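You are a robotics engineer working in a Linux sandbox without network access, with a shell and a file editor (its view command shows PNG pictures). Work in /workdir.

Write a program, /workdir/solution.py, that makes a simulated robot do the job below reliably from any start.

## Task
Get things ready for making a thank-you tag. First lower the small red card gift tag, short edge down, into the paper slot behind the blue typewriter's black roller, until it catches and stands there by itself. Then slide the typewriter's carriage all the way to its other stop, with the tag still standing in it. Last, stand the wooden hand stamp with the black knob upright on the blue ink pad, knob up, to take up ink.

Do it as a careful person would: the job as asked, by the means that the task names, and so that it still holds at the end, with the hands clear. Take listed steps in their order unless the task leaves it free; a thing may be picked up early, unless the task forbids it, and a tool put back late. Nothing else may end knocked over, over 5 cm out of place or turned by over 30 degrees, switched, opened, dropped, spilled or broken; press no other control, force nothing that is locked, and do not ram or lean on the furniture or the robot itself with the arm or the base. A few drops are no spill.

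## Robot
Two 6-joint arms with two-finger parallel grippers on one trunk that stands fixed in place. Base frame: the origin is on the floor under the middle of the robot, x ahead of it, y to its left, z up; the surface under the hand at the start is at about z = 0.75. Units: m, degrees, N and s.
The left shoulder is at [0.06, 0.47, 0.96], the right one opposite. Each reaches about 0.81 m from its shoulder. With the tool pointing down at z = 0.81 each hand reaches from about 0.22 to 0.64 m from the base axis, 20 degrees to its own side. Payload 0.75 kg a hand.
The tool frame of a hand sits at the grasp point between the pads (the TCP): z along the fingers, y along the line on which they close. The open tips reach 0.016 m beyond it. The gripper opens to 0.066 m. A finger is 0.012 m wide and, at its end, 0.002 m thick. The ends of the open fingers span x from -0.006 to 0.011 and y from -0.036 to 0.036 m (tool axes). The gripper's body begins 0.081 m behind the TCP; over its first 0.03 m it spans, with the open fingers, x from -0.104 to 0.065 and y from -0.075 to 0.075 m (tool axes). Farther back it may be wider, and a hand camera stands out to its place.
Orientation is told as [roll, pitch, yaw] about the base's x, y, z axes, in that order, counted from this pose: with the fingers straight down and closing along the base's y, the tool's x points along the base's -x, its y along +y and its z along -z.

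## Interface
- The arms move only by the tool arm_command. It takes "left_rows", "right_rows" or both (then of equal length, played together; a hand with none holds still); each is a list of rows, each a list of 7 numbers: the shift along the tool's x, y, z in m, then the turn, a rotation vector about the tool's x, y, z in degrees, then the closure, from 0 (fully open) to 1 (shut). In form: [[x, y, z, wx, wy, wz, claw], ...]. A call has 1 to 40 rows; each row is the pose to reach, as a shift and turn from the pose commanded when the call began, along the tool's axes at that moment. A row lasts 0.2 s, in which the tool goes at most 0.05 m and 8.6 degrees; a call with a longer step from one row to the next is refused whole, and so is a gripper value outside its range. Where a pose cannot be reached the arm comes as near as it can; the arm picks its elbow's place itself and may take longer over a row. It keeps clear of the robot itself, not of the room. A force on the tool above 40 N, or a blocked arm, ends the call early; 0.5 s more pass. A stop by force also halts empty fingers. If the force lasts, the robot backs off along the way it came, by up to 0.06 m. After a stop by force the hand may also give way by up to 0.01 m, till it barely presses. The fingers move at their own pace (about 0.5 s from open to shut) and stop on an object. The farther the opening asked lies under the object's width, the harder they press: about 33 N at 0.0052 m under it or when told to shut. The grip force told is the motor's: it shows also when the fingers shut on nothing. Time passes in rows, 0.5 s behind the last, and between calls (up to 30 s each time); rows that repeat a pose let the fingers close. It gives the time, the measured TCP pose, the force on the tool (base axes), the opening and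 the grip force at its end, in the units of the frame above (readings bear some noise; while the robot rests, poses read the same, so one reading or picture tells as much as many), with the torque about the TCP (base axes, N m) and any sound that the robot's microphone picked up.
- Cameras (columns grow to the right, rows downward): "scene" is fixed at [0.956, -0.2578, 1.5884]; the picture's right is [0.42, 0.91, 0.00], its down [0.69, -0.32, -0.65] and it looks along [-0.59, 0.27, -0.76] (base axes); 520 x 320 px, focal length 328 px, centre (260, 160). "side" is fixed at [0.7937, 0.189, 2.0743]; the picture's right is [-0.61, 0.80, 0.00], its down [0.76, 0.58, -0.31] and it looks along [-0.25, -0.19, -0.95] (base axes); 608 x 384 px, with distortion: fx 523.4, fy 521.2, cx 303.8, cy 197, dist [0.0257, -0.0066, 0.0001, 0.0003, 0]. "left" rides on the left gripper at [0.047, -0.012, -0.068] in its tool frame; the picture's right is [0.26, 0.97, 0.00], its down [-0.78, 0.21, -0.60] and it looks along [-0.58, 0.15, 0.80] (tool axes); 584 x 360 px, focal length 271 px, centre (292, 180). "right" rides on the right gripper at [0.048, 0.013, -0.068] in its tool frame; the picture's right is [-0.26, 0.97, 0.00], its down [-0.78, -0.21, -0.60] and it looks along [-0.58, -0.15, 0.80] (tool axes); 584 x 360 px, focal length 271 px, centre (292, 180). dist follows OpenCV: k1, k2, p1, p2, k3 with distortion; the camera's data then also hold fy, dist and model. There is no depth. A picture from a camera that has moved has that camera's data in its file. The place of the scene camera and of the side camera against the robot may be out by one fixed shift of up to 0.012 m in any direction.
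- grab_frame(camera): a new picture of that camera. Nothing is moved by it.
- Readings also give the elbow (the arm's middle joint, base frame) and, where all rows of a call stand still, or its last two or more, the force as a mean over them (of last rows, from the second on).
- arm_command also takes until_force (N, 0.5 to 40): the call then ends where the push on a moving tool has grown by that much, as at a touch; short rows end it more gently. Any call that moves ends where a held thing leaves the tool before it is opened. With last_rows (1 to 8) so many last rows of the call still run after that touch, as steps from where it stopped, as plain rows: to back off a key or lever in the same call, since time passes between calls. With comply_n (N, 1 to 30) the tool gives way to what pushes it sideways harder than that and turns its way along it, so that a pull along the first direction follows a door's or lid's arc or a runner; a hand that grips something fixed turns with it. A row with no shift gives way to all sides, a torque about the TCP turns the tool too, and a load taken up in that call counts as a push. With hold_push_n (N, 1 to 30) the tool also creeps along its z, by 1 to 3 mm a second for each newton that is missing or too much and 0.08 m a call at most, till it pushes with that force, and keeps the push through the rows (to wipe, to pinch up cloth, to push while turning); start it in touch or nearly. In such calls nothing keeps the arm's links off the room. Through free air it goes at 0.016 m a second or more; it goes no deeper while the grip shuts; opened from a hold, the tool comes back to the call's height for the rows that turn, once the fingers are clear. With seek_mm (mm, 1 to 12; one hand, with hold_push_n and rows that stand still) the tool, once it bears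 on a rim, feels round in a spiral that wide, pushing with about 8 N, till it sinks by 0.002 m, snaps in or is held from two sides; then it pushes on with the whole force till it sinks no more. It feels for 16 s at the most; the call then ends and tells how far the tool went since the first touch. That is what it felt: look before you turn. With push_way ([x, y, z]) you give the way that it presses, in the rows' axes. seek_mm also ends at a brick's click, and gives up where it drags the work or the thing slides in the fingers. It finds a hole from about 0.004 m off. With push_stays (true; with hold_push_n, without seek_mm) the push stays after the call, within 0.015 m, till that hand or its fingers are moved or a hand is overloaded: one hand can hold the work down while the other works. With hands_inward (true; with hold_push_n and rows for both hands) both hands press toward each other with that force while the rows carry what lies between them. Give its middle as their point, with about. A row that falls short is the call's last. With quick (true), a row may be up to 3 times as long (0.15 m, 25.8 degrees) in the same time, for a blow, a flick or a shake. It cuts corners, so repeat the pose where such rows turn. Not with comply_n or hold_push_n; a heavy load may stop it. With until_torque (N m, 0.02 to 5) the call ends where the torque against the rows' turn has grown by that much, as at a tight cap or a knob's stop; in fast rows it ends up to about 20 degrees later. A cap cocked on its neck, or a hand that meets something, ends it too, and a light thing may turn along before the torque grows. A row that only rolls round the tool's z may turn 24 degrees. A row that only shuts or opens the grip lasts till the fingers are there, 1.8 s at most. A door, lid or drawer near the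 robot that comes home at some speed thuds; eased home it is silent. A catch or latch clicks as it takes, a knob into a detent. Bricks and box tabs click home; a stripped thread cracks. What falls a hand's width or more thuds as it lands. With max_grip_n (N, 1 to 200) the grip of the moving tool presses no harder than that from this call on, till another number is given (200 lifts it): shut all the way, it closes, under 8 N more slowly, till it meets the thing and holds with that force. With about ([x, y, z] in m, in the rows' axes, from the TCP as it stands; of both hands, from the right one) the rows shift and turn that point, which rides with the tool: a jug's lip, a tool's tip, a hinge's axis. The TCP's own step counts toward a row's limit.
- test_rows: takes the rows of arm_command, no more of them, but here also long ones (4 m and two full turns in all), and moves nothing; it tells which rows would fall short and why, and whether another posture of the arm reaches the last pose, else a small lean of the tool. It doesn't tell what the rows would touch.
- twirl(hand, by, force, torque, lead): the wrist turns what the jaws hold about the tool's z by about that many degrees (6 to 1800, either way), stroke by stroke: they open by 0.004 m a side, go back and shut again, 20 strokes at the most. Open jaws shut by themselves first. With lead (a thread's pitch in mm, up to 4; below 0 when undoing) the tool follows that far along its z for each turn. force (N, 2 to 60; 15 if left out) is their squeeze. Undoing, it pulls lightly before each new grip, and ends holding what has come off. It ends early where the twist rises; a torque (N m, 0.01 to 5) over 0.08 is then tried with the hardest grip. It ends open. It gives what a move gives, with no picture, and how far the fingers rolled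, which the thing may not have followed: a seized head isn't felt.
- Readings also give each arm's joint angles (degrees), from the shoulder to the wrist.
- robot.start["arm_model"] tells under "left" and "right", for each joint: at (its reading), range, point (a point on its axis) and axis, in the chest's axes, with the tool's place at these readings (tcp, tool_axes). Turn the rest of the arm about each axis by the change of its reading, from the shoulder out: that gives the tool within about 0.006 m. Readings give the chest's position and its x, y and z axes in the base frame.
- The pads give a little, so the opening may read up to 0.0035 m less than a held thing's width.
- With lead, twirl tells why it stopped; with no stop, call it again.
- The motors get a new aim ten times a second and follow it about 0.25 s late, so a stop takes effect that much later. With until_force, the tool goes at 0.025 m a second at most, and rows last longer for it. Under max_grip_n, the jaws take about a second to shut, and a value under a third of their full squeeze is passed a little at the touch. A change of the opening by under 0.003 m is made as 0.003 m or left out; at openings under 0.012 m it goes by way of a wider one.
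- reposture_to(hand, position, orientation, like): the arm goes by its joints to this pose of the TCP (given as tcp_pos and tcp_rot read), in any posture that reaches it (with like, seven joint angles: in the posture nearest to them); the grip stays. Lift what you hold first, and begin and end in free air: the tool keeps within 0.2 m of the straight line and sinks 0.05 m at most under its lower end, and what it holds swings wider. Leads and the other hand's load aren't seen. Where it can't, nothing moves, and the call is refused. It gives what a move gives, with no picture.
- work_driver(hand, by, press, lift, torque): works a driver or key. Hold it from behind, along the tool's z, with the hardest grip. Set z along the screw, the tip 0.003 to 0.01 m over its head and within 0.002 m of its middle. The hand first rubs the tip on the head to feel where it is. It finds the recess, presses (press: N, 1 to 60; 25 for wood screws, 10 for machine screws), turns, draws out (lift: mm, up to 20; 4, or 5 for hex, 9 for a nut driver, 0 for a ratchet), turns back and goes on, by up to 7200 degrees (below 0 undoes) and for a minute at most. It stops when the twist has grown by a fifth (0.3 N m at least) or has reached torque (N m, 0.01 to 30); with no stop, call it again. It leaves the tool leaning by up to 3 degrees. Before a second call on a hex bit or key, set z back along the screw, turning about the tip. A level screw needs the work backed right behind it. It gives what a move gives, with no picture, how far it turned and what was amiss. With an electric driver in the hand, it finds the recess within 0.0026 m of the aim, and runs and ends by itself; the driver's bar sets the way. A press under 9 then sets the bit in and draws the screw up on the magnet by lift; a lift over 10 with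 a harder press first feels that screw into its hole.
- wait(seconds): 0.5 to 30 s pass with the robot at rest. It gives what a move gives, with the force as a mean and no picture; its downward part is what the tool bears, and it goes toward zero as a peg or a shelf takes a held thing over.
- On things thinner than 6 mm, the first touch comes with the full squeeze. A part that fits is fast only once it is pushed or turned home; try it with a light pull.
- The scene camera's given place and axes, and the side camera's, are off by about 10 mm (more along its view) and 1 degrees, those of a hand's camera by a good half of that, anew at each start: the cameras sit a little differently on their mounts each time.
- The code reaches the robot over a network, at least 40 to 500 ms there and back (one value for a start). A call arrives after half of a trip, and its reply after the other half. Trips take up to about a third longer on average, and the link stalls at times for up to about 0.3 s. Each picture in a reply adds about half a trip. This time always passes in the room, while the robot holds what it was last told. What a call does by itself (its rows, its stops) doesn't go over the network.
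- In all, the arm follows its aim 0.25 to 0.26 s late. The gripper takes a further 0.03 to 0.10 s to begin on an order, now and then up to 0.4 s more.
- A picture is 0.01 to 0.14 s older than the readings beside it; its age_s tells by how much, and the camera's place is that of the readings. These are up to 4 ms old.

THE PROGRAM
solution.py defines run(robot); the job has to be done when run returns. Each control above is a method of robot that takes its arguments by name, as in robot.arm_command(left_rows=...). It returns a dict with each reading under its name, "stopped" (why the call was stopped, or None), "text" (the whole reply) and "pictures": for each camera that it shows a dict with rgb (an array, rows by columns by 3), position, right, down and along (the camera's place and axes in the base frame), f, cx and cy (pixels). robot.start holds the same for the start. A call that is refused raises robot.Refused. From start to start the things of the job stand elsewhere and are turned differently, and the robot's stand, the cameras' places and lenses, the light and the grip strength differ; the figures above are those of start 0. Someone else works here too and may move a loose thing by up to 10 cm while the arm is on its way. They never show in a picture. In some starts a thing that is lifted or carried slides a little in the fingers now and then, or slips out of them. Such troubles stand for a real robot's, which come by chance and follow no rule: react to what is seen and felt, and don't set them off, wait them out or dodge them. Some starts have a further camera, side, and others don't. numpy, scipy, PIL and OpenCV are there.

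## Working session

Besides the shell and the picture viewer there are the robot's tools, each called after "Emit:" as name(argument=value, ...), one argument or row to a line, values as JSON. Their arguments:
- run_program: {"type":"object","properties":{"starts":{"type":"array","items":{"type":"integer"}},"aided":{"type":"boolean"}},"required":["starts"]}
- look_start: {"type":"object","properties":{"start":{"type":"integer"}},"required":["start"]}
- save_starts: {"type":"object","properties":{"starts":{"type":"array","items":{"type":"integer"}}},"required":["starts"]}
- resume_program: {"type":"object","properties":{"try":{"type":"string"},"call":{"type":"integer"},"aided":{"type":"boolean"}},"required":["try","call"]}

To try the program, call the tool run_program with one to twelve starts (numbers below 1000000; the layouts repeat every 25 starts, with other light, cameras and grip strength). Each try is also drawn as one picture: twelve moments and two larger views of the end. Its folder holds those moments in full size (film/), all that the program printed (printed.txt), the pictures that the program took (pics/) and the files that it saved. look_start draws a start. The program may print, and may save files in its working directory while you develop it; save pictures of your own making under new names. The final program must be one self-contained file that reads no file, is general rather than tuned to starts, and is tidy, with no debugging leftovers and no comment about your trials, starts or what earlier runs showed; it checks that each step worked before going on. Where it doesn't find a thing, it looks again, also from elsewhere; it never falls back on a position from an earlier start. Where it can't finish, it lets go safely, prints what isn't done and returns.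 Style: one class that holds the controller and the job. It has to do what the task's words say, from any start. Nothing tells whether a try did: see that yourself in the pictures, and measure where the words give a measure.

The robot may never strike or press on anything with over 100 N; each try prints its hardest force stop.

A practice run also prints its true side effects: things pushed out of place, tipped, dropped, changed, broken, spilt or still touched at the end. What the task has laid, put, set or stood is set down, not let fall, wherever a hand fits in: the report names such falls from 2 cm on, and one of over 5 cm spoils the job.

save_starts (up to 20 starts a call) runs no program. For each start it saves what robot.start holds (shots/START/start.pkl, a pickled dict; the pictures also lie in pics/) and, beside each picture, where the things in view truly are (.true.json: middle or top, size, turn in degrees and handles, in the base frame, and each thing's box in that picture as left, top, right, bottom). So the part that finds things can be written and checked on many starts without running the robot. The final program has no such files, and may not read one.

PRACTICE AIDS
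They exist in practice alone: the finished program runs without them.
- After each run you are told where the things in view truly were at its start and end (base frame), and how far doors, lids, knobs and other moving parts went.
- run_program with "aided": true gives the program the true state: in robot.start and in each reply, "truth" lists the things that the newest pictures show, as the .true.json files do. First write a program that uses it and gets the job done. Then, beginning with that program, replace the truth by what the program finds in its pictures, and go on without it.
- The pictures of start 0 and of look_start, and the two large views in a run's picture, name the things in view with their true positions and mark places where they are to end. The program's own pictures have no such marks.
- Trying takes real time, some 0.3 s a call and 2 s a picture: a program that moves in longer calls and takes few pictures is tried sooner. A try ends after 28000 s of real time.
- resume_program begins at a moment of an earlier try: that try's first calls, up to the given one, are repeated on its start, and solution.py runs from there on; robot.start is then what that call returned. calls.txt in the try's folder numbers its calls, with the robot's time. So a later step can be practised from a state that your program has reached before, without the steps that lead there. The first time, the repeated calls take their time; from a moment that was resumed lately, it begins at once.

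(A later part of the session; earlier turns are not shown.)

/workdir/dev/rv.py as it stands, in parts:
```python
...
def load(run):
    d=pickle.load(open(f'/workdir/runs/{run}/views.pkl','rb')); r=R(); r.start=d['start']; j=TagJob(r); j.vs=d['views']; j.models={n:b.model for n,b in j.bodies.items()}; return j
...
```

Emit:
resume_program(
  try="030_start50",
  call=79,
)

```text
start 50: the program ran to its end; ended at 482 s after 175 calls; force stops 19, the hardest at 40 N; side effects: none; picture: runs/048_start50/film.png
truly, at the start (base frame, m): gift tag middle [0.58, -0.33, 0.819], turned -90.0 degrees; typewriter paper slot top [0.536, -0.05, 0.833], turned -90.0 degrees; typewriter carriage middle [0.519, -0.048, 0.846], slid to 0.0 (shut 0.0, open 0.09); thanks stamp middle [0.274, 0.17, 0.784], turned 156.0 degrees; blue ink pad middle [0.665, 0.217, 0.757], turned 18.0 degrees; digit 8 key middle [0.378, -0.095, 0.819], slid to -0.0 (shut 0.0, open 0.009); digit 9 key middle [0.378, -0.117, 0.819], slid to -0.0 (shut 0.0, open 0.009); digit 7 key middle [0.378, -0.072, 0.819], slid to -0.0 (shut 0.0, open 0.009); letter i key middle [0.357, -0.106, 0.81], slid to -0.0 (shut 0.0, open 0.009); digit 0 key middle [0.378, -0.14, 0.819], slid to -0.0 (shut 0.0, open 0.009); letter u key middle [0.357, -0.084, 0.81], slid to -0.0 (shut 0.0, open 0.009); letter o key middle [0.357, -0.129, 0.81], slid to -0.0 (shut 0.0, open 0.009); digit 6 key middle [0.378, -0.05, 0.819], slid to -0.0 (shut 0.0, open 0.009); letter y key middle [0.357, -0.061, 0.81], slid to -0.0 (shut 0.0, open 0.009); letter p key middle [0.357, -0.151, 0.81], slid to -0.0 (shut 0.0, open 0.009); letter j key middle [0.336, -0.095, 0.801], slid to -0.0 (shut 0.0, open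 0.009)
truly, at the end (base frame, m): gift tag middle [0.513, 0.046, 0.883], turned -88.0 degrees; typewriter paper slot top [0.517, 0.056, 0.833], turned -88.0 degrees; typewriter carriage middle [0.5, 0.058, 0.846], slid to 0.09 (shut 0.0, open 0.09); thanks stamp middle [0.274, 0.17, 0.784], turned 156.0 degrees; blue ink pad middle [0.665, 0.217, 0.757], turned 18.0 degrees; letter q key middle [0.338, 0.063, 0.81], slid to -0.0 (shut 0.0, open 0.009); letter a key middle [0.317, 0.051, 0.801], slid to -0.0 (shut 0.0, open 0.009); digit 1 key middle [0.359, 0.074, 0.819], slid to -0.0 (shut 0.0, open 0.009); letter z key middle [0.297, 0.039, 0.792], slid to -0.0 (shut 0.0, open 0.009); letter w key middle [0.339, 0.04, 0.81], slid to -0.0 (shut 0.0, open 0.009); letter s key middle [0.318, 0.028, 0.801], slid to -0.0 (shut 0.0, open 0.009); digit 2 key middle [0.359, 0.052, 0.819], slid to -0.0 (shut 0.0, open 0.009); letter x key middle [0.297, 0.016, 0.792], slid to -0.0 (shut 0.0, open 0.009); letter e key middle [0.339, 0.018, 0.81], slid to -0.0 (shut 0.0, open 0.009); digit 3 key middle [0.36, 0.029, 0.819], slid to -0.0 (shut 0.0, open 0.009); letter d key middle [0.319, 0.006, 0.801], slid to -0.0 (shut 0.0, open 0.009)
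truly, parts that move: typewriter carriage slides from 0 (shut) to 90 (open) mm: 0 at the start, 0 to 90 on the way, 90 at the end; digit 8 key slides from 0 (shut) to 9 (open) mm: -0 at the start, -0 to -0 on the way, -0 at the end; digit 9 key slides from 0 (shut) to 9 (open) mm: -0 at the start, -0 to -0 on the way, -0 at the end; digit 7 key slides from 0 (shut) to 9 (open) mm: -0 at the start, -0 to -0 on the way, -0 at the end; letter i key slides from 0 (shut) to 9 (open) mm: -0 at the start, -0 to -0 on the way, -0 at the end; digit 0 key slides from 0 (shut) to 9 (open) mm: -0 at the start, -0 to -0 on the way, -0 at the end; letter u key slides from 0 (shut) to 9 (open) mm: -0 at the start, -0 to -0 on the way, -0 at the end; letter o key slides from 0 (shut) to 9 (open) mm: -0 at the start, -0 to -0 on the way, -0 at the end
[slide_carriage pic 0] Setback: the hand has left the line of the carriage.
[ink_stamp pic 10] Setback: the left hand was stopped: None.
[ink_stamp pic 16] Setback: the left hand was stopped: None.
[ink_stamp pic 26] Setback: the left hand was stopped: None.
[ink_stamp pic 36] Setback: the left hand was stopped: None.
[ink_stamp pic 46] Setback: the left hand was stopped: None.
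[ink_stamp pic 56] Setback: the left hand was stopped: None.
Traceback (most recent call last):
  File "/workdir/dev/x_shift.py", line 17, in go
    for s in ('slide_carriage','ink_stamp','slide_carriage'): j.persist(getattr(j,s))
                                                              ~~~~~~~~~^^^^^^^^^^^^^^
  File "/workdir/dev/dbg.py", line 64, in persist
    s.log('STEP',step.__name__); return super().persist(w)
                                        ~~~~~~~~~~~~~~~^^^
  File "/workdir/src/sol.py", line 1301, in persist
    raise Trouble("too many setbacks")
sol.Trouble: too many setbacks
```

```bash
cd /workdir && grep 'r haul' runs/048_start50/log.txt | sed 's/  */ /g; s/stopped in row/STOP/' | cut -c1-150; grep -n -A32 'STEP ink_stamp' runs/048_start50/log.txt | sed 's/  */ /g' | cut -c1-260; python3 -c "
import sys,pickle; sys.path.insert(0,'src')
from sol import *
st=pickle.load(open('shots/8/start.pkl','rb')); print(np.array(st['arm_model']['left']['range']))"
```

```text
r haul 499 -109 854 | e 0.5 -22.9 -0.0 0.6 | q 26 35 90 54 42 74 | lag 0.00 0.00 0.00 0.00 0.00 0.00 | F 6 2 1 M -0.14 -0.31 -0.25 t 200 STOP 7 (right
r haul 499 -96 854 | e 0.7 -32.7 0.0 1.4 | q 27 35 89 52 42 76 | lag 0.00 0.00 0.00 0.00 0.00 0.00 | F 6 4 0 M -0.07 -0.44 -0.40 t 202 STOP 8 (right h
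r haul 499 -92 854 | e 0.7 -34.7 0.4 1.8 | q 27 35 89 51 42 77 | lag 0.00 0.00 0.00 0.00 0.00 0.00 | F 5 2 2 M -0.11 -0.39 -0.35 t 204 STOP 7 (right h
r haul 499 -91 854 | e 0.7 -34.5 0.4 2.3 | q 27 35 88 50 42 78 | lag 0.00 0.00 0.00 0.00 0.00 0.00 | F 6 4 2 M -0.03 -0.43 -0.34 t 206 STOP 7 (right h
r haul 499 -90 854 | e 0.8 -32.9 0.4 2.4 | q 27 35 88 50 42 79 | lag 0.00 0.00 0.00 0.00 0.00 0.00 | F 7 4 0 M 0.00 -0.46 -0.38 t 208 STOP 8 (right ha
r haul 499 -87 854 | e 0.8 -33.9 0.2 2.6 | q 28 35 87 49 42 79 | lag 0.00 0.00 0.00 0.00 0.00 0.00 | F 4 2 2 M -0.09 -0.47 -0.35 t 210 STOP 8 (right h
r haul 499 -87 854 | e 0.6 -31.7 0.1 2.8 | q 28 35 87 49 42 80 | lag 0.00 0.00 0.00 0.00 0.00 0.00 | F 7 4 2 M -0.08 -0.40 -0.34 t 212 STOP 8 (right h
r haul 499 -87 854 | e 0.4 -30.0 0.1 2.8 | q 28 36 87 49 42 80 | lag 0.00 0.00 0.00 0.00 0.00 0.00 | F 4 2 1 M -0.10 -0.43 -0.34 t 215 STOP 8 (right h
r haul 499 -87 854 | e 0.4 -28.6 0.3 2.8 | q 28 36 87 49 42 81 | lag 0.00 0.00 0.00 0.00 0.00 0.00 | F 6 3 1 M -0.12 -0.45 -0.35 t 217 STOP 8 (right h
r haul 499 -87 854 | e 0.6 -25.8 0.1 2.7 | q 29 36 86 49 42 81 | lag 0.00 0.00 0.00 0.00 0.00 0.00 | F 6 4 1 M -0.07 -0.43 -0.35 t 219 STOP 8 (right h
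r haul 499 -87 854 | e 0.4 -21.8 0.2 2.5 | q 29 36 86 49 42 81 | lag 0.00 0.00 0.00 0.00 0.00 0.00 | F 6 4 3 M -0.03 -0.44 -0.42 t 222 STOP 10 (right 
r haul 499 -87 854 | e 0.2 -20.3 0.1 2.5 | q 29 36 86 49 42 81 | lag 0.00 0.00 0.00 0.00 0.00 0.00 | F 2 1 0 M -0.01 -0.53 -0.35 t 224 STOP 9 (right h
r haul 499 -87 854 | e 0.6 -18.7 -0.1 2.4 | q 29 36 85 49 42 81 | lag 0.00 0.00 0.00 0.00 0.00 0.00 | F 2 1 3 M 0.00 -0.57 -0.43 t 226 STOP 8 (right h
r haul 499 -87 854 | e 0.2 -13.7 -0.3 2.1 | q 30 37 85 49 41 81 | lag 0.00 0.00 0.00 0.00 0.00 0.00 | F 6 5 2 M -0.01 -0.47 -0.35 t 229 STOP 10 (right
r haul 499 -86 854 | e 0.4 -13.8 -0.2 1.9 | q 30 37 85 49 41 81 | lag 0.00 0.00 0.00 0.00 0.00 0.00 | F 1 -0 2 M -0.02 -0.52 -0.37 t 232 STOP 10 (righ
75:STEP ink_stamp
76-l swing 528 267 1000 | e -4.5 3.4 -7.0 1.7 | q 22 16 83 3 61 -0 | lag -0.16 0.15 0.75 0.03 0.76 0.37 | F -15 6 -3 t 250 
77-PIC 7 left inked seek
78- fit typewriter 0.00 519.7 -36.1 751.4 rot -0.1 0.0 0.9 | q 1.4 0.3 -1.1 -3.5 -0.1 1.4 | h 0.9 0.2 2.8 -0.0 0.4 0.0
79- refi pad 1.00 669.5 214.7 748.6 rot 0.0 0.2 18.0 | q 1.4 0.3 -1.1 -3.5 -0.1 1.4 | h 0.5 0.0 2.7 -0.1 0.3 0.1
80-l swing 250 197 1000 | e 3.4 -1.9 -11.5 1.6 | q 53 4 100 4 87 -0 | lag -0.29 2.12 -0.24 0.01 -0.33 0.05 | F 11 -13 1 t 252 
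81-PIC 8 left inked seek
82- fit typewriter 0.98 520.0 -36.3 751.5 rot -0.1 -0.0 0.9 | q 1.4 0.3 -1.1 -3.5 -0.1 1.4 | h 1.0 -0.4 2.5 -0.0 0.6 0.2
83- fit carriage 0.98 travel 90.8 | q 1.4 0.3 -1.1 -3.5 -0.1 1.4 | h 1.7 -1.3 3.1 -0.1 0.5 0.0
84- refi stamp 0.98 276.2 170.8 746.5 rot -0.2 0.1 155.4 | q 1.4 0.3 -1.2 -3.5 -0.1 1.4 | h 1.9 -1.1 2.3 -0.1 0.6 0.1
85-PLAN 0.09 69.6 (-35, ' 74 17 86 -24 99 -55')
86-l swing 246 138 995 | e 0.0 0.0 0.0 0.0 | q 74 18 86 -24 98 -54 | lag -0.18 0.19 0.75 0.36 -0.18 0.26 | F -4 17 -4 t 259 
87-l grip 0.044 0.044 0.1 F -3 15 -3 
88-l glide 243 131 875 | e -1.6 0.2 -0.6 0.2 | q 75 27 96 -24 81 -45 | lag 0.02 0.02 0.02 0.11 0.13 -0.03 | F 1 -4 5 t 262 
89-PIC 9 left take_stamp
90- refi stamp 0.91 278.6 171.0 747.5 rot -0.1 0.0 155.0 | q 1.6 0.5 -1.2 -3.5 -0.3 1.5 | h -0.3 0.5 2.3 -0.2 0.7 -0.0
91-l glide 264 153 835 | e 0.3 -0.5 -1.0 0.2 | q 71 29 102 -26 73 -44 | lag 0.14 0.31 -0.33 0.21 0.26 -0.32 | F 0 -4 5 t 264 
92-PIC 10 left take_stamp
93- refi stamp 0.97 278.1 170.4 747.4 rot -0.2 0.1 156.5 | q 1.6 0.5 -1.2 -3.5 -0.4 1.5 | h -0.3 0.3 2.8 -0.4 0.4 -0.1
94- TEXT ["left hand out of reach, approached as far as the arm can: row 2 (row 2: the arm would meet the robot's body; short by 0.003 m and 0.0 degrees)"]
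95-l glide 278 170 802 | e -5.8 -7.3 12.8 0.8 | q 69 30 104 -27 70 -43 | lag 0.00 0.00 0.00 0.00 0.00 0.00 | F -0 -4 6 t 266 
96-TROUBLE Trouble('the left hand was stopped: None') ['ink_stamp', 'take_stamp', 'move']
97-REGROUP Trouble('the left hand was stopped: None')
98-l glide 247 135 879 | e 1.0 0.9 -1.2 0.6 | q 73 26 97 -24 82 -46 | lag -0.40 2.23 0.96 0.01 -0.35 0.32 | F 0 0 -10 t 267 
99-l glide 248 136 1000 | e -1.3 -0.6 0.5 0.4 | q 74 17 86 -24 99 -55 | lag -0.16 1.93 1.20 0.14 -0.60 0.32 | F 0 1 -10 t 269 
100-l swing 380 420 1000 | e 0.9 -0.4 -9.9 2.1 | q 7 -4 108 4 78 7 | lag 0.16 1.89 -0.17 -0.17 0.28 -0.26 | F 15 -4 3 t 271 
101-r swing 380 -420 1000 | e -0.1 -1.3 -9.3 1.7 | q 9 -4 108 0 76 8 | lag -0.14 1.41 0.26 -0.14 -0.01 -0.04 | F 8 1 0 t 272 
102-PIC 11 scene regroup look_round
103- fit typewriter 0.91 521.5 -38.4 751.6 rot -0.1 -0.0 0.7 | q -14.1 -17.1 9.2 -0.2 0.3 1.6 | h 
104- fit carriage 0.84 travel 90.9 | q -14.8 -17.8 9.3 -0.2 0.3 1.6 | h 
105- refi pad 1.00 671.8 213.2 748.2 rot 0.0 0.2 18.0 | q -14.8 -17.5 9.4 -0.2 0.3 1.6 | h 
106- refi stamp 0.84 277.7 170.0 747.3 rot -0.2 0.1 156.1 | q -14.9 -17.6 9.5 -0.2 0.3 1.6 | h 
107-PIC 12 side regroup look_round
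[[-175.  175.]
 [-104.   70.]
 [   0.    0.]
 [   2.  178.]
 [-175.  175.]
 [-105.  126.]
 [-175.  175.]]
```

```bash
cd /workdir && ./build.sh; wc -l src/*.py && cat src/p0_head.py src/p1_vis.py
```

```text
   118 src/ctl.py
    60 src/p0_head.py
   223 src/p1_vis.py
   196 src/p2_models.py
   363 src/p3_core.py
   485 src/p4_job.py
  1327 src/sol.py
  2772 total
"""Stands a gift tag in a typewriter, slides the carriage across and stands a stamp on its ink pad.

The things are found by fitting their shapes to the cameras' pictures. The same fits tell how far the hands
truly lie from their readings, so each grasp and each setting down is aimed by what a hand's camera just saw.
"""
from contextlib import suppress
from copy import copy
from functools import lru_cache
from types import SimpleNamespace

import cv2
import numpy as np
from scipy.ndimage import distance_transform_edt, map_coordinates
from scipy.spatial import ConvexHull
from scipy.spatial.transform import Rotation

TABLE, DARK, BLUE, WHITE, RED, NAVY, WOOD, OTHER = range(8)
EDGE_NOISE = 0.8  # pixels

HANDS = ("left", "right")
CARRIER = {"tag": "right", "stamp": "left"}
TRIES = 6
TOOL_DOWN = np.diag([-1.0, 1.0, -1.0])
FULL_OPENING = 0.066
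JOINTS = [0, 1, 3, 4, 5, 6]  # the readings that belong to real joints
JOINT_DOUBT = (1.5, 1, 1.2, 3, 2.5, 3)  # degrees by which they may be off
FINGER_MIDDLE = (0.003, 0, 0)
JOINT_PLAY = ((-0.2, 0.1, -0.25, -0.3, -0.3, -0.15), (0.2, 2.1, 1.0, 0.1, 0.3, 0.2))  # degrees: rising, falling
PLAY_RANGE = np.array([0.2, 1.0, 0.8, 0.6, 0.5, 0.3])
JOINT_GIVE = np.array([0.38, 0.07, 0.08, 0.3, 0.45, 1.6])  # degrees for each N m
JOINT_ROOM = np.array([(10, 10, 38, 12, 6, 12), (-10, -10, -12, -12, -6, -12)])  # degrees kept from the limits

TABLE_TOP = 0.75
POT_HEIGHT = 0.0687
SLOT_FLOOR, SLOT_LIP, SLOT_MOUTH = 0.083, 0.123, -0.001
SAFE_HEIGHT = 1.0  # the tool clears everything on the table here
TRAVEL = 0.09
CARRIAGE_PUSH = 17  # N
ROLLER_END = (-0.022, -0.156, 0.104)
TAG_HALF = 0.05
KNOB_HEIGHT = 0.055
KNOB_OPENING = 0.044
PAD_HEIGHT = 0.015
PAD_SPOTS = [(x, y) for x in (0, 0.013, -0.013) for y in (0, 0.013, -0.013)]
TURNS = np.radians(np.arange(0, 360, 15))
KNOB_TILTS = (0, 20, -20, 35, -35, -43, -50)  # degrees; below 0 the hand's camera is on the upper side
SLIDES = {"tag": np.array([6, 0.6, 6, 1.2, 1.2, 10]),  # mm and degrees by which a thing may slide in the fingers
          "stamp": np.array([6, 1.5, 6, 6, 12, 12])}
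LOOKOUTS = {"left": [(0.35, 0.25), (0.55, 0.25), (0.35, 0.42), (0.55, 0.42), (0.25, 0.15), (0.62, 0.12)],
            "right": [(0.52, -0.33), (0.42, -0.12), (0.4, -0.4), (0.6, -0.2), (0.55, -0.48)]}

# The share of a body's outline that has to show in a picture.
NEEDED = {"typewriter": 0.75, "carriage": 0.65, "tag": 0.65, "stamp": 0.52, "pad": 0.6, "left": 0.7, "right": 0.7}

# For each thing: its patches as (colour, height, radius), where they lie along its x, after how many degrees it
# looks the same again, and the heights at which it may rest.
CLUES = {"typewriter": ([(BLUE, 0.07, 0.1)], -0.11, 360, [0]),
         "tag": ([(RED, 0.0, 0.03)], 0.0, 360, [POT_HEIGHT, 0]),
         "stamp": ([(WOOD, 0.015, 0.025), (DARK, 0.055, 0.014)], 0.0, 180, [0, PAD_HEIGHT]),
         "pad": ([(NAVY, 0.015, 0.04)], 0.0, 180, [0])}


# ---------------------------------------------------------------- geometry

def unit(v):
    v = np.asarray(v, float)
    return v / np.linalg.norm(v, axis=-1, keepdims=True)


def pose(position=(0, 0, 0), turn=(0, 0, 0)):
    """A 4 x 4 pose from a position and a rotation vector (radians) or matrix."""
    turn = np.asarray(turn, float)
    result = np.eye(4)
    result[:3, :3] = turn if turn.ndim == 2 else cv2.Rodrigues(turn)[0]
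    result[:3, 3] = position
    return result


def inverse(frame):
    return pose(-frame[:3, :3].T @ frame[:3, 3], frame[:3, :3].T)


def apply(frame, points):
    return np.asarray(points, float) @ frame[:3, :3].T + frame[:3, 3]


def box(x, y, z, bevel=0.0):
    """The corners of a box over three ranges, with its edges bevelled."""
    low, high = np.sort([x, y, z], axis=1).T
    signs = np.array([[a, b, c] for a in (-1, 1) for b in (-1, 1) for c in (-1, 1)])
    inner = (low + high) / 2 + signs * ((high - low) / 2 - bevel)
    return np.vstack([inner + signs * bevel * axis for axis in np.eye(3)]) if bevel else inner


def turned(axis, centre, profile, sides=16):
    """Points of a round body about a frame axis, from (place along it, radius) pairs."""
    angles = np.arange(sides) * 2 * np.pi / sides
    return np.vstack([np.insert(np.c_[np.cos(angles), np.sin(angles)] * radius + centre, axis, along, axis=1)
                      for along, radius in profile])


def shape(parts):
    """A model made of convex parts, each given as (points, colour)."""
    edges, normals, planes, starts, edge_part, faces = [], [], [], [], [], []
    for number, (corners, _) in enumerate(parts):
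        hull = ConvexHull(corners)
        for face, (triangle, beside) in enumerate(zip(hull.simplices, hull.neighbors)):
            for k, other in enumerate(beside):
                pair = hull.equations[[face, other], :3]
                if other > face and pair[0] @ pair[1] < 0.9999:
                    a, b = corners[np.delete(triangle, k)]
                    cuts = np.linspace(a, b, int(np.linalg.norm(b - a) / 0.015) + 2)
                    for piece in zip(cuts, cuts[1:]):
                        edges.append(piece)
                        normals.append(pair)
                        edge_part.append(number)
        starts.append(sum(map(len, planes)))
        planes.append(np.unique(hull.equations.round(6), axis=0))
        faces.extend(corners[hull.simplices])
    return SimpleNamespace(edges=np.array(edges), normals=np.array(normals), edge_part=np.array(edge_part),
                           planes=np.vstack(planes), starts=np.array(starts), faces=faces,
                           colours=np.array([colour for _, colour in parts]))


def cast(model, origin, rays):
    """How far along each ray the model is hit, and the colour there."""
    slope = (rays @ model.planes[:, :3].T).astype(np.float32)
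    slope[slope == 0] = 1e-12
    reach = -(model.planes[:, :3] @ origin + model.planes[:, 3]).astype(np.float32) / slope
    enter = np.maximum.reduceat(np.where(slope < 0, reach, -np.inf), model.starts, axis=1)
    leave = np.minimum.reduceat(np.where(slope > 0, reach, np.inf), model.starts, axis=1)
    depth = np.where((0 < enter) & (enter < leave), enter, np.inf)
    return depth.min(axis=1), model.colours[depth.argmin(axis=1)]


def skin(model, spacing):
    """Points all over a model's surface."""
    points = []
    for face in model.faces:
        count = int(np.linalg.norm(face - np.roll(face, 1, axis=0), axis=1).max() / spacing) + 1
        i, j = np.triu_indices(count + 1)
        points.append(np.c_[i, j - i, count - j] @ face / count)
    points = np.vstack(points)
    return points[np.unique((points / spacing).round(), axis=0, return_index=True)[1]]


def distance_to(points, cell=0.003):
    """A function that tells how near some other points come to these, up to about 0.04 m."""
    low = points.min(axis=0) - 14 * cell
    cells = np.rint((points - low) / cell).astype(int)
    free = np.ones(cells.max(axis=0) + 15, bool)
    free[tuple(cells.T)] = False
    field = distance_transform_edt(free, cell)
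    return lambda others: map_coordinates(field, (others - low).T / cell, order=0, mode="nearest").min()


# ---------------------------------------------------------------- pictures

def ramp(value, low, high):
    return np.clip((value - low) / (high - low), 0, 1)


def colour_maps(rgb):
    """For each colour of the models, how well each pixel fits it (0 to 1)."""
    r, g, b = cv2.GaussianBlur(rgb.astype(np.float32), (0, 0), 0.7).transpose(2, 0, 1)
    glare, clipped = ramp(np.minimum(r, g), 235, 250) * ramp(g - b, 2, 10), r > 250
    table = (g > 1.15 * b) & (r > 0.95 * g) & (r < 1.35 * g) & (g > 90) & ~clipped
    if table.mean() > 0.02:  # the table's known tint tells the camera's colour cast
        r = r * np.clip(1.094 * np.median(g[table] / r[table]), 0.9, 1.1)
        b = b * np.clip(0.705 * np.median(g[table] / b[table]), 0.87, 1.15) ** 0.5
    top = np.maximum(np.maximum(r, g), b)
    scale = top + 25
    light = np.clip(np.percentile(top, 85), 130, 255)
    maps = np.zeros((8,) + top.shape, np.float32)
    maps[RED] = ramp((r - g - 0.9 * np.abs(g - b)) / scale, 0.10, 0.22) * ramp(top, 50, 90)
    maps[NAVY] = ramp((b - g - 1.2 * np.abs(g - r)) / scale, 0.04, 0.16)
    maps[BLUE] = ramp((np.minimum(g, b + 10) - r) / scale, 0.03, 0.13) * (1 - maps[NAVY])
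    warm = ramp((r - b) / scale, 0.08, 0.2) * ramp(top / light, 0.25, 0.4) * (1 - maps[RED])
    redness = np.log((r + 5) / (g + 5)) - 0.4 * np.log((g + 5) / (b + 5))
    plain = (warm > 0.8) & ~clipped
    maps[WOOD] = warm * ramp(redness - (np.median(redness[plain]) if plain.any() else 0), 0.015, 0.14)
    maps[WHITE] = (ramp(np.minimum(np.minimum(r, g), b) / light, 0.55, 0.77) * (1 - maps[BLUE])
                   * (1 - ramp((r - b) / scale, 0.12, 0.22)))
    maps[DARK] = (1 - ramp(top / light, 0.3, 0.85)) * (1 - maps[[BLUE, NAVY, RED]].max(axis=0))
    maps[TABLE] = np.maximum(warm - maps[WOOD], glare) * (1 - maps[DARK] / 3)
    return maps


def make_view(picture):
    """A picture without lens distortion, with its colour maps and its camera's stated pose."""
    rgb, f, centre = np.asarray(picture["rgb"]), picture["f"], (picture["cx"] - 0.5, picture["cy"] - 0.5)
    if picture.get("dist") is not None:
        lens = np.array([[f, 0, centre[0]], [0, picture.get("fy", f), centre[1]], [0, 0, 1]])
        plain = np.array([[f, 0, centre[0]], [0, f, centre[1]], [0, 0, 1]])
        rgb = cv2.undistort(rgb, lens, np.asarray(picture["dist"], float), None, plain)
    axes = Rotation.from_matrix(np.column_stack([picture[k] for k in ("right", "down", "along")])).as_matrix()
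    return SimpleNamespace(rgb=rgb.astype(np.float32), maps=colour_maps(rgb), f=f, centre=np.array(centre),
                           size=np.array(rgb.shape[1::-1]), stated=pose(picture["position"], axes))


def project(view, points):
    """Pixels of points given in the camera's frame."""
    return points[..., :2] / np.maximum(points[..., 2:], 1e-3) * view.f + view.centre


def rays_at(view, pixels):
    return np.c_[(pixels - view.centre) / view.f, np.ones(len(pixels))]


def in_picture(view, pixels, margin=2):
    return ((pixels > margin) & (pixels < view.size - 1 - margin)).all(axis=-1)


def see(view, scene, pixels):
    """Depth and colour at these pixels of a scene: a list of (model, pose in the camera's frame)."""
    rays = rays_at(view, pixels)
    depth, colour = np.full(len(rays), np.inf), np.full(len(rays), TABLE)
    for model, frame in scene:
        hit, tint = cast(model, inverse(frame)[:3, 3], rays @ frame[:3, :3])
        colour = np.where(hit < depth, tint, colour)
        depth = np.minimum(hit, depth)
    return depth, colour


def outline(view, model, frame, scene, count):
    """Up to so many points on those borders of a model that show as a change of colour."""
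    eye = inverse(frame)[:3, 3]
    ends = model.edges
    facing = np.einsum("efk,ek->ef", model.normals, eye - ends[:, 0]) > 0
    seen = apply(frame, ends)
    pixels = project(view, seen)
    chosen = np.flatnonzero((facing[:, 0] != facing[:, 1]) & (seen[..., 2] > 0.01).all(axis=1)
                            & in_picture(view, pixels).any(axis=1))
    length = np.linalg.norm(pixels[chosen, 0] - pixels[chosen, 1], axis=1)
    total = np.cumsum(length)
    spacing = max(1.5, length.sum() / (2 * count))
    marks = np.arange(spacing / 2, length.sum(), spacing)
    index = np.searchsorted(total, marks)
    edge, share = chosen[index], ((total[index] - marks) / length[index])[:, None]
    points = ends[edge, 0] * share + ends[edge, 1] * (1 - share)
    seen = apply(frame, points)
    pixels = project(view, seen)
    along = project(view, apply(frame, points + 1e-4 * unit(ends[edge, 1] - ends[edge, 0]))) - pixels
    out = unit(along[:, ::-1] * [1, -1] + 1e-12)
    outward = project(view, apply(frame, points + 1e-4 * model.normals[edge].sum(axis=1))) - pixels
    out *= np.where((out * outward).sum(axis=1) < 0, -1, 1)[:, None]
    keep = np.flatnonzero(in_picture(view, pixels, 4) & (seen[:, 2] > 0.02))
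    inside = model.colours[model.edge_part[edge]]
    probes = pixels[keep] + np.array([-0.3, -2, 0.8, 2.5])[:, None, None] * out[keep]
    depth, colour = (a.reshape(4, -1) for a in see(view, scene, probes.reshape(-1, 2)))
    good = ((colour[:2] == inside[keep]).all(axis=0) & (colour[2] == colour[3]) & (colour[2] != inside[keep])
            & (colour != OTHER).all(axis=0) & (depth[2] > seen[keep, 2] - 0.004))
    keep = keep[good]
    keys = inside[keep] == WHITE  # they count for less, since they would fit as well one key farther along
    weight = np.where(keys, min(1, (0.6 * (~keys).sum() + 5) / (keys.sum() + 1)), 1)
    return SimpleNamespace(points=points[keep], pixels=pixels[keep], out=out[keep], inside=inside[keep],
                           outside=colour[2][good], slack=np.maximum(1.5, 0.0007 * view.f / seen[keep, 2]),
                           weight=weight / max(weight.sum(), 1))


def contrast(view, line, pixels):
    """How much more the pixels (any number for each outline point) look like its inside than its outside."""
    x, y = np.moveaxis(np.clip(np.rint(pixels), 0, view.size - 1).astype(int), -1, 0)
    return view.maps[line.inside, y, x] - view.maps[line.outside, y, x]


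def find_edges(view, line, reach):
    """For each outline point: how far outward the picture's border lies (pixels), and how clear it is."""
    steps = np.arange(-reach - 3, reach + 4)
    pixels = line.pixels + steps[:, None, None] * line.out
    profile = contrast(view, line, pixels)
    count = 2 * reach + 1
    drop = sum(profile[3 - k:3 - k + count] - profile[3 + k:3 + k + count] for k in (1, 2, 3)) / 6
    drop *= in_picture(view, pixels[3:-3])
    best = (drop - 0.15 * np.abs(steps[3:-3, None]) / reach).argmax(axis=0)
    clear = drop[best, np.arange(len(best))]
    near = np.arange(-2.5, 2.6, 0.5)
    pixels = line.pixels + (best - reach + near[:, None])[..., None] * line.out
    tint = np.stack([map_coordinates(view.rgb[..., c], [pixels[..., 1], pixels[..., 0]], order=1, mode="nearest")
                     for c in range(3)], axis=-1)
    slope = np.maximum((np.diff(tint, axis=0) * (tint[-1] - tint[0])).sum(axis=-1), 0) ** 2 + 1e-6
    return best - reach + (slope * (near[:-1, None] + 0.25)).sum(axis=0) / slope.sum(axis=0), clear
```

```bash
cd /workdir && cat src/p2_models.py
```

```text
def best_shift(view, line, pixels, radius):
    """The shift of an outline's pixels at which it fits the picture best, and how well it fits there."""
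    step = max(1.0, radius / 14)
    steps = np.arange(-radius, radius + step / 2, step)
    shifts = np.stack(np.meshgrid(steps, steps), axis=-1).reshape(-1, 1, 2)
    probe = (1 + 0.8 * step) * line.out
    moved = pixels + shifts
    fits = (contrast(view, line, moved - probe) - contrast(view, line, moved + probe)) * in_picture(view, moved)
    scores = fits @ line.weight / 2 - 0.03 * np.linalg.norm(shifts[:, 0], axis=1) / radius
    return shifts[scores.argmax(), 0], scores.max()


def patches(view, eye, clues, count=3):
    """Places over the table where patches of colour show; a clue is (colour, height, radius)."""
    x, y = np.meshgrid(np.arange(0.1, 0.86, 0.004), np.arange(-0.64, 0.64, 0.004))
    strength = np.ones(x.shape)
    for colour, height, radius in clues:
        points = apply(inverse(eye), np.stack([x, y, np.full(x.shape, TABLE_TOP + height)], axis=-1))
        plan = cv2.remap(view.maps[colour], project(view, points).astype(np.float32), None, cv2.INTER_LINEAR)
        near, wide = (cv2.GaussianBlur(plan, (0, 0), size * radius / 0.004) for size in (0.6, 1.5))
        strength *= np.maximum(near - wide, 0) ** (1 / len(clues))
    peaks = (strength == cv2.dilate(strength, np.ones((15, 15)))) & (strength > 0.04)
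    return np.c_[x[peaks], y[peaks]][np.argsort(-strength[peaks])[:count]]


# ---------------------------------------------------------------- the things' shapes (mm)

def model_of(parts):
    return shape([(np.asarray(points, float) / 1000, colour) for points, colour in parts])


def typewriter_model():
    """Origin on the table under the slot's middle; the keys lie toward -x."""
    parts = [(box((-256.3, 13.3), (-147.8, 147.8), (0, 18), 2), BLUE),
             (np.vstack([box((-153.9, -41.6), (-144.6, 144.6), (5, 69.8), 3),
                         box((-122.9, -41.6), (-144.6, 144.6), (5, 86.8), 3)]), BLUE),
             (box((-43.6, 12), (-129.3, 129.3), (5, 70.3)), DARK),
             ([[-52, 14, 93], [-52, -14, 93], [-100, 45, 93], [-100, -45, 93], [-112, 0, 93], [-80, 0, 90]], OTHER),
             (box((-253, -234), (-72, 72), (18, 38)), OTHER)]
    for side in (1, -1):
        cheek = (side * 133.5, side * 148)
        parts.append((np.vstack([box((-254.6, -153.9), cheek, (5, 30.8), 2),
                                 box((-158.9, -153.9), cheek, (5, 64.8), 2)]), BLUE))
    for row, keys in enumerate((10, 10, 9, 7)):
        for key in range(keys):
            centre, top = (-158 - 21 * row, 112.3 - 11.2 * row - 22.5 * key), 71 - 9 * row
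            parts.append((turned(2, centre, [(top - 0.5, 7.6), (top, 7.6)], 12), WHITE))
    return model_of(parts)


def carriage_model():
    """In the typewriter's frame: rail, roller, paper slot, return lever, end plates and roller knobs."""
    parts = [(box((-37.5, 11.7), (-144.6, 144.6), (76.6, 82.2)), DARK),
             (turned(1, (-22, 99.9), [(-124.8, 13), (-122.3, 15.2), (122.3, 15.2), (124.8, 13)], 24), DARK),
             ([[x, y, z] for y in (-100, 100) for x, z in ((-8.9, 107.3), (5.6, 123.6), (5, 83), (-5, 83))], DARK),
             ([[x, y, z] for y in (126, 134) for x, z in ((-108, 120), (-108, 128), (-15, 120), (-15, 112))], OTHER),
             (box((-140, -107), (127, 133), (112, 134)), OTHER)]
    knob = ((141, 10.8), (143, 12.8), (160, 12.8), (162, 10.8))
    for side in (1, -1):
        parts.append((box((-36.6, 10.9), (side * 131.6, side * 139.5), (82.2, 114.8), 1), BLUE))
        parts.append((turned(1, (-22, 99.9), [(side * y, radius) for y, radius in knob]), DARK))
    return model_of(parts)


def tag_model():
    """Origin in the middle; the end with the cut corners lies toward +x."""
    return model_of([([[x, side * y, z] for side in (1, -1) for z in (-0.6, 0.6)
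                       for x, y in ((-50, 25), (35, 25), (50, 12))], RED)])


def stamp_model():
    return model_of([(box((-28, 28), (-13, 13), (0, 3.5)), OTHER),
                     (box((-30, 30), (-14.8, 14.8), (3.5, 18), 1.5), WOOD),
                     (turned(2, (0, 0), [(18, 6.8), (40.5, 5.5)], 20), DARK),
                     (turned(2, (0, 0), [(40.5, 5.5), (55, 13.9), (68, 9.1)], 20), DARK)])


def pad_model():
    return model_of([(box((-50, 50), (-37.5, 37.5), (0, 13.5), 3), DARK),
                     (box((-44.8, 44.8), (-32.2, 32.2), (13, 15)), NAVY)])


@lru_cache
def gripper_model(width, colour=OTHER):
    """In the tool's frame: both fingers with their roots, and the body."""
    finger = np.array([[side * x, y, z] for side in (1, -1)
                       for x, y, z in ((5.3, 0.5, 16), (5.3, 1.7, 16), (21.4, 4.6, -40), (18, 23, -40))])
    root = np.vstack([turned(1, (15, -52.4), [(4.4, 11.1), (24.3, 11.1)], 12), box((-30, 20), (6, 24.3), (-80, -45)),
                      [[-21.4, 5.6, -40], [-18, 23, -40]]])
    parts = [((points + [0, 500 * width, 0]) * [1, side, 1], tint)
             for side in (1, -1) for points, tint in ((finger, colour), (root, OTHER))]
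    return model_of(parts + [(box((-104, 65), (-75, 75), (-111, -81)), OTHER),
                             (box((20, 75), (-38, 38), (-100, -78)), OTHER),
                             (box((-45, 60), (-45, 45), (-220, -111)), OTHER)])


@lru_cache
def hand_skin():
    """Points on the open gripper and round its camera, in the tool's frame."""
    camera = model_of([(box((32, 62), (-27, 27), (-83, -55), 6), OTHER)])
    return np.vstack([skin(model, 0.008) for model in (gripper_model(KNOB_OPENING), camera)])


@lru_cache
def stamp_skin():
    return skin(stamp_model(), 0.008)


@lru_cache
def room_by_typewriter(travel):
    """Like distance_to, in the typewriter's frame, with the carriage so far along and the tag standing in it."""
    tag = apply(pose((0, 0, SLOT_FLOOR + TAG_HALF), (0, np.pi / 2, 0)), skin(tag_model(), 0.003))
    carried = np.vstack([skin(carriage_model(), 0.003), tag]) + (0, travel, 0)
    return distance_to(np.vstack([skin(typewriter_model(), 0.003), carried]))


@lru_cache
def overhang_costs():
    """For each turn of the stamp on the pad and each spot: the cost of coming near the rim of the felt."""
    sides = np.abs([np.cos(TURNS), np.sin(TURNS)]).T @ [[0.028, 0.013], [0.013, 0.028]]
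    margin = ((0.045, 0.032) - sides[:, None] - np.abs(PAD_SPOTS)).min(axis=2)
    return np.where(margin > 0, 1500 * np.maximum(0.01 - margin, 0), np.inf) + 600 * np.linalg.norm(PAD_SPOTS, axis=1)


# ---------------------------------------------------------------- arms

def turn_of(frame):
    return Rotation.from_matrix(frame[:3, :3]).as_rotvec()


def upright(x, y, height, yaw):
    return pose([x, y, TABLE_TOP + height], [0, 0, yaw])


def heading(azimuth, tilt):
    """The direction that leans from straight down by tilt toward azimuth (degrees)."""
    azimuth, tilt = np.radians([azimuth, tilt])
    return np.array([np.cos(azimuth) * np.sin(tilt), np.sin(azimuth) * np.sin(tilt), -np.cos(tilt)])


def aiming(position, along, closing):
    """A tool pose from the direction of its fingers and the line on which they close."""
    z = unit(along)
    x = unit(np.cross(closing, z))
    return pose(position, np.column_stack([x, np.cross(z, x), z]))


def between(a, b, share):
    return pose(share * (b[:3, 3] - a[:3, 3])) @ a @ pose(turn=share * turn_of(inverse(a) @ b))


def gap(a, b):
    """Distance (m) and angle (degrees) between two poses."""
    return np.linalg.norm(a[:3, 3] - b[:3, 3]), np.degrees(np.linalg.norm(turn_of(inverse(a) @ b)))


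def swing_cost(angles, others):
    return 0.04 * np.abs(angles - others).sum(axis=-1)


def frame_from(position, axes):
    return pose(position, Rotation.from_matrix(np.transpose(axes)).as_matrix())


def make_arm(model, chest):
    return SimpleNamespace(at=np.array(model["at"])[JOINTS], limits=np.array(model["range"])[JOINTS].T,
                           points=apply(chest, model["point"])[JOINTS],
                           axes=unit(np.array(model["axis"])[JOINTS]) @ chest[:3, :3].T,
                           tool=chest @ frame_from(model["tcp"], model["tool_axes"]),
                           play=np.array(JOINT_PLAY), claw=0.0, way_in=None)


def forward(arm, angles):
    """The tool's pose at these joint angles, and a point on each joint's axis with its direction."""
    frame, points, axes = np.eye(4), [], []
    for point, axis, angle in zip(arm.points, arm.axes, np.radians(angles - arm.at)):
        points.append(apply(frame, point))
        axes.append(frame[:3, :3] @ axis)
        turn = cv2.Rodrigues(axis * angle)[0]
        frame = frame @ pose(point - turn @ point, turn)
    return frame @ arm.tool, np.array(points), np.array(axes)


def solve(arm, goal, angles):
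    """Joint angles near the given ones that come closest to a tool pose, and whether they reach it."""
    for _ in range(40):
        tool, points, axes = forward(arm, angles)
        miss = np.r_[goal[:3, 3] - tool[:3, 3], 0.2 * turn_of(goal @ inverse(tool))]
        if np.linalg.norm(miss) < 2e-5:
            break
        slopes = np.vstack([np.cross(axes, tool[:3, 3] - points).T, 0.2 * axes.T])
        step = np.degrees(np.linalg.solve(slopes.T @ slopes + 1e-5 * np.eye(6), slopes.T @ miss))
        angles = np.clip(angles + step * min(1, 25 / np.abs(step).max()), *arm.limits)
    return angles, np.linalg.norm(miss) < 1e-3
```

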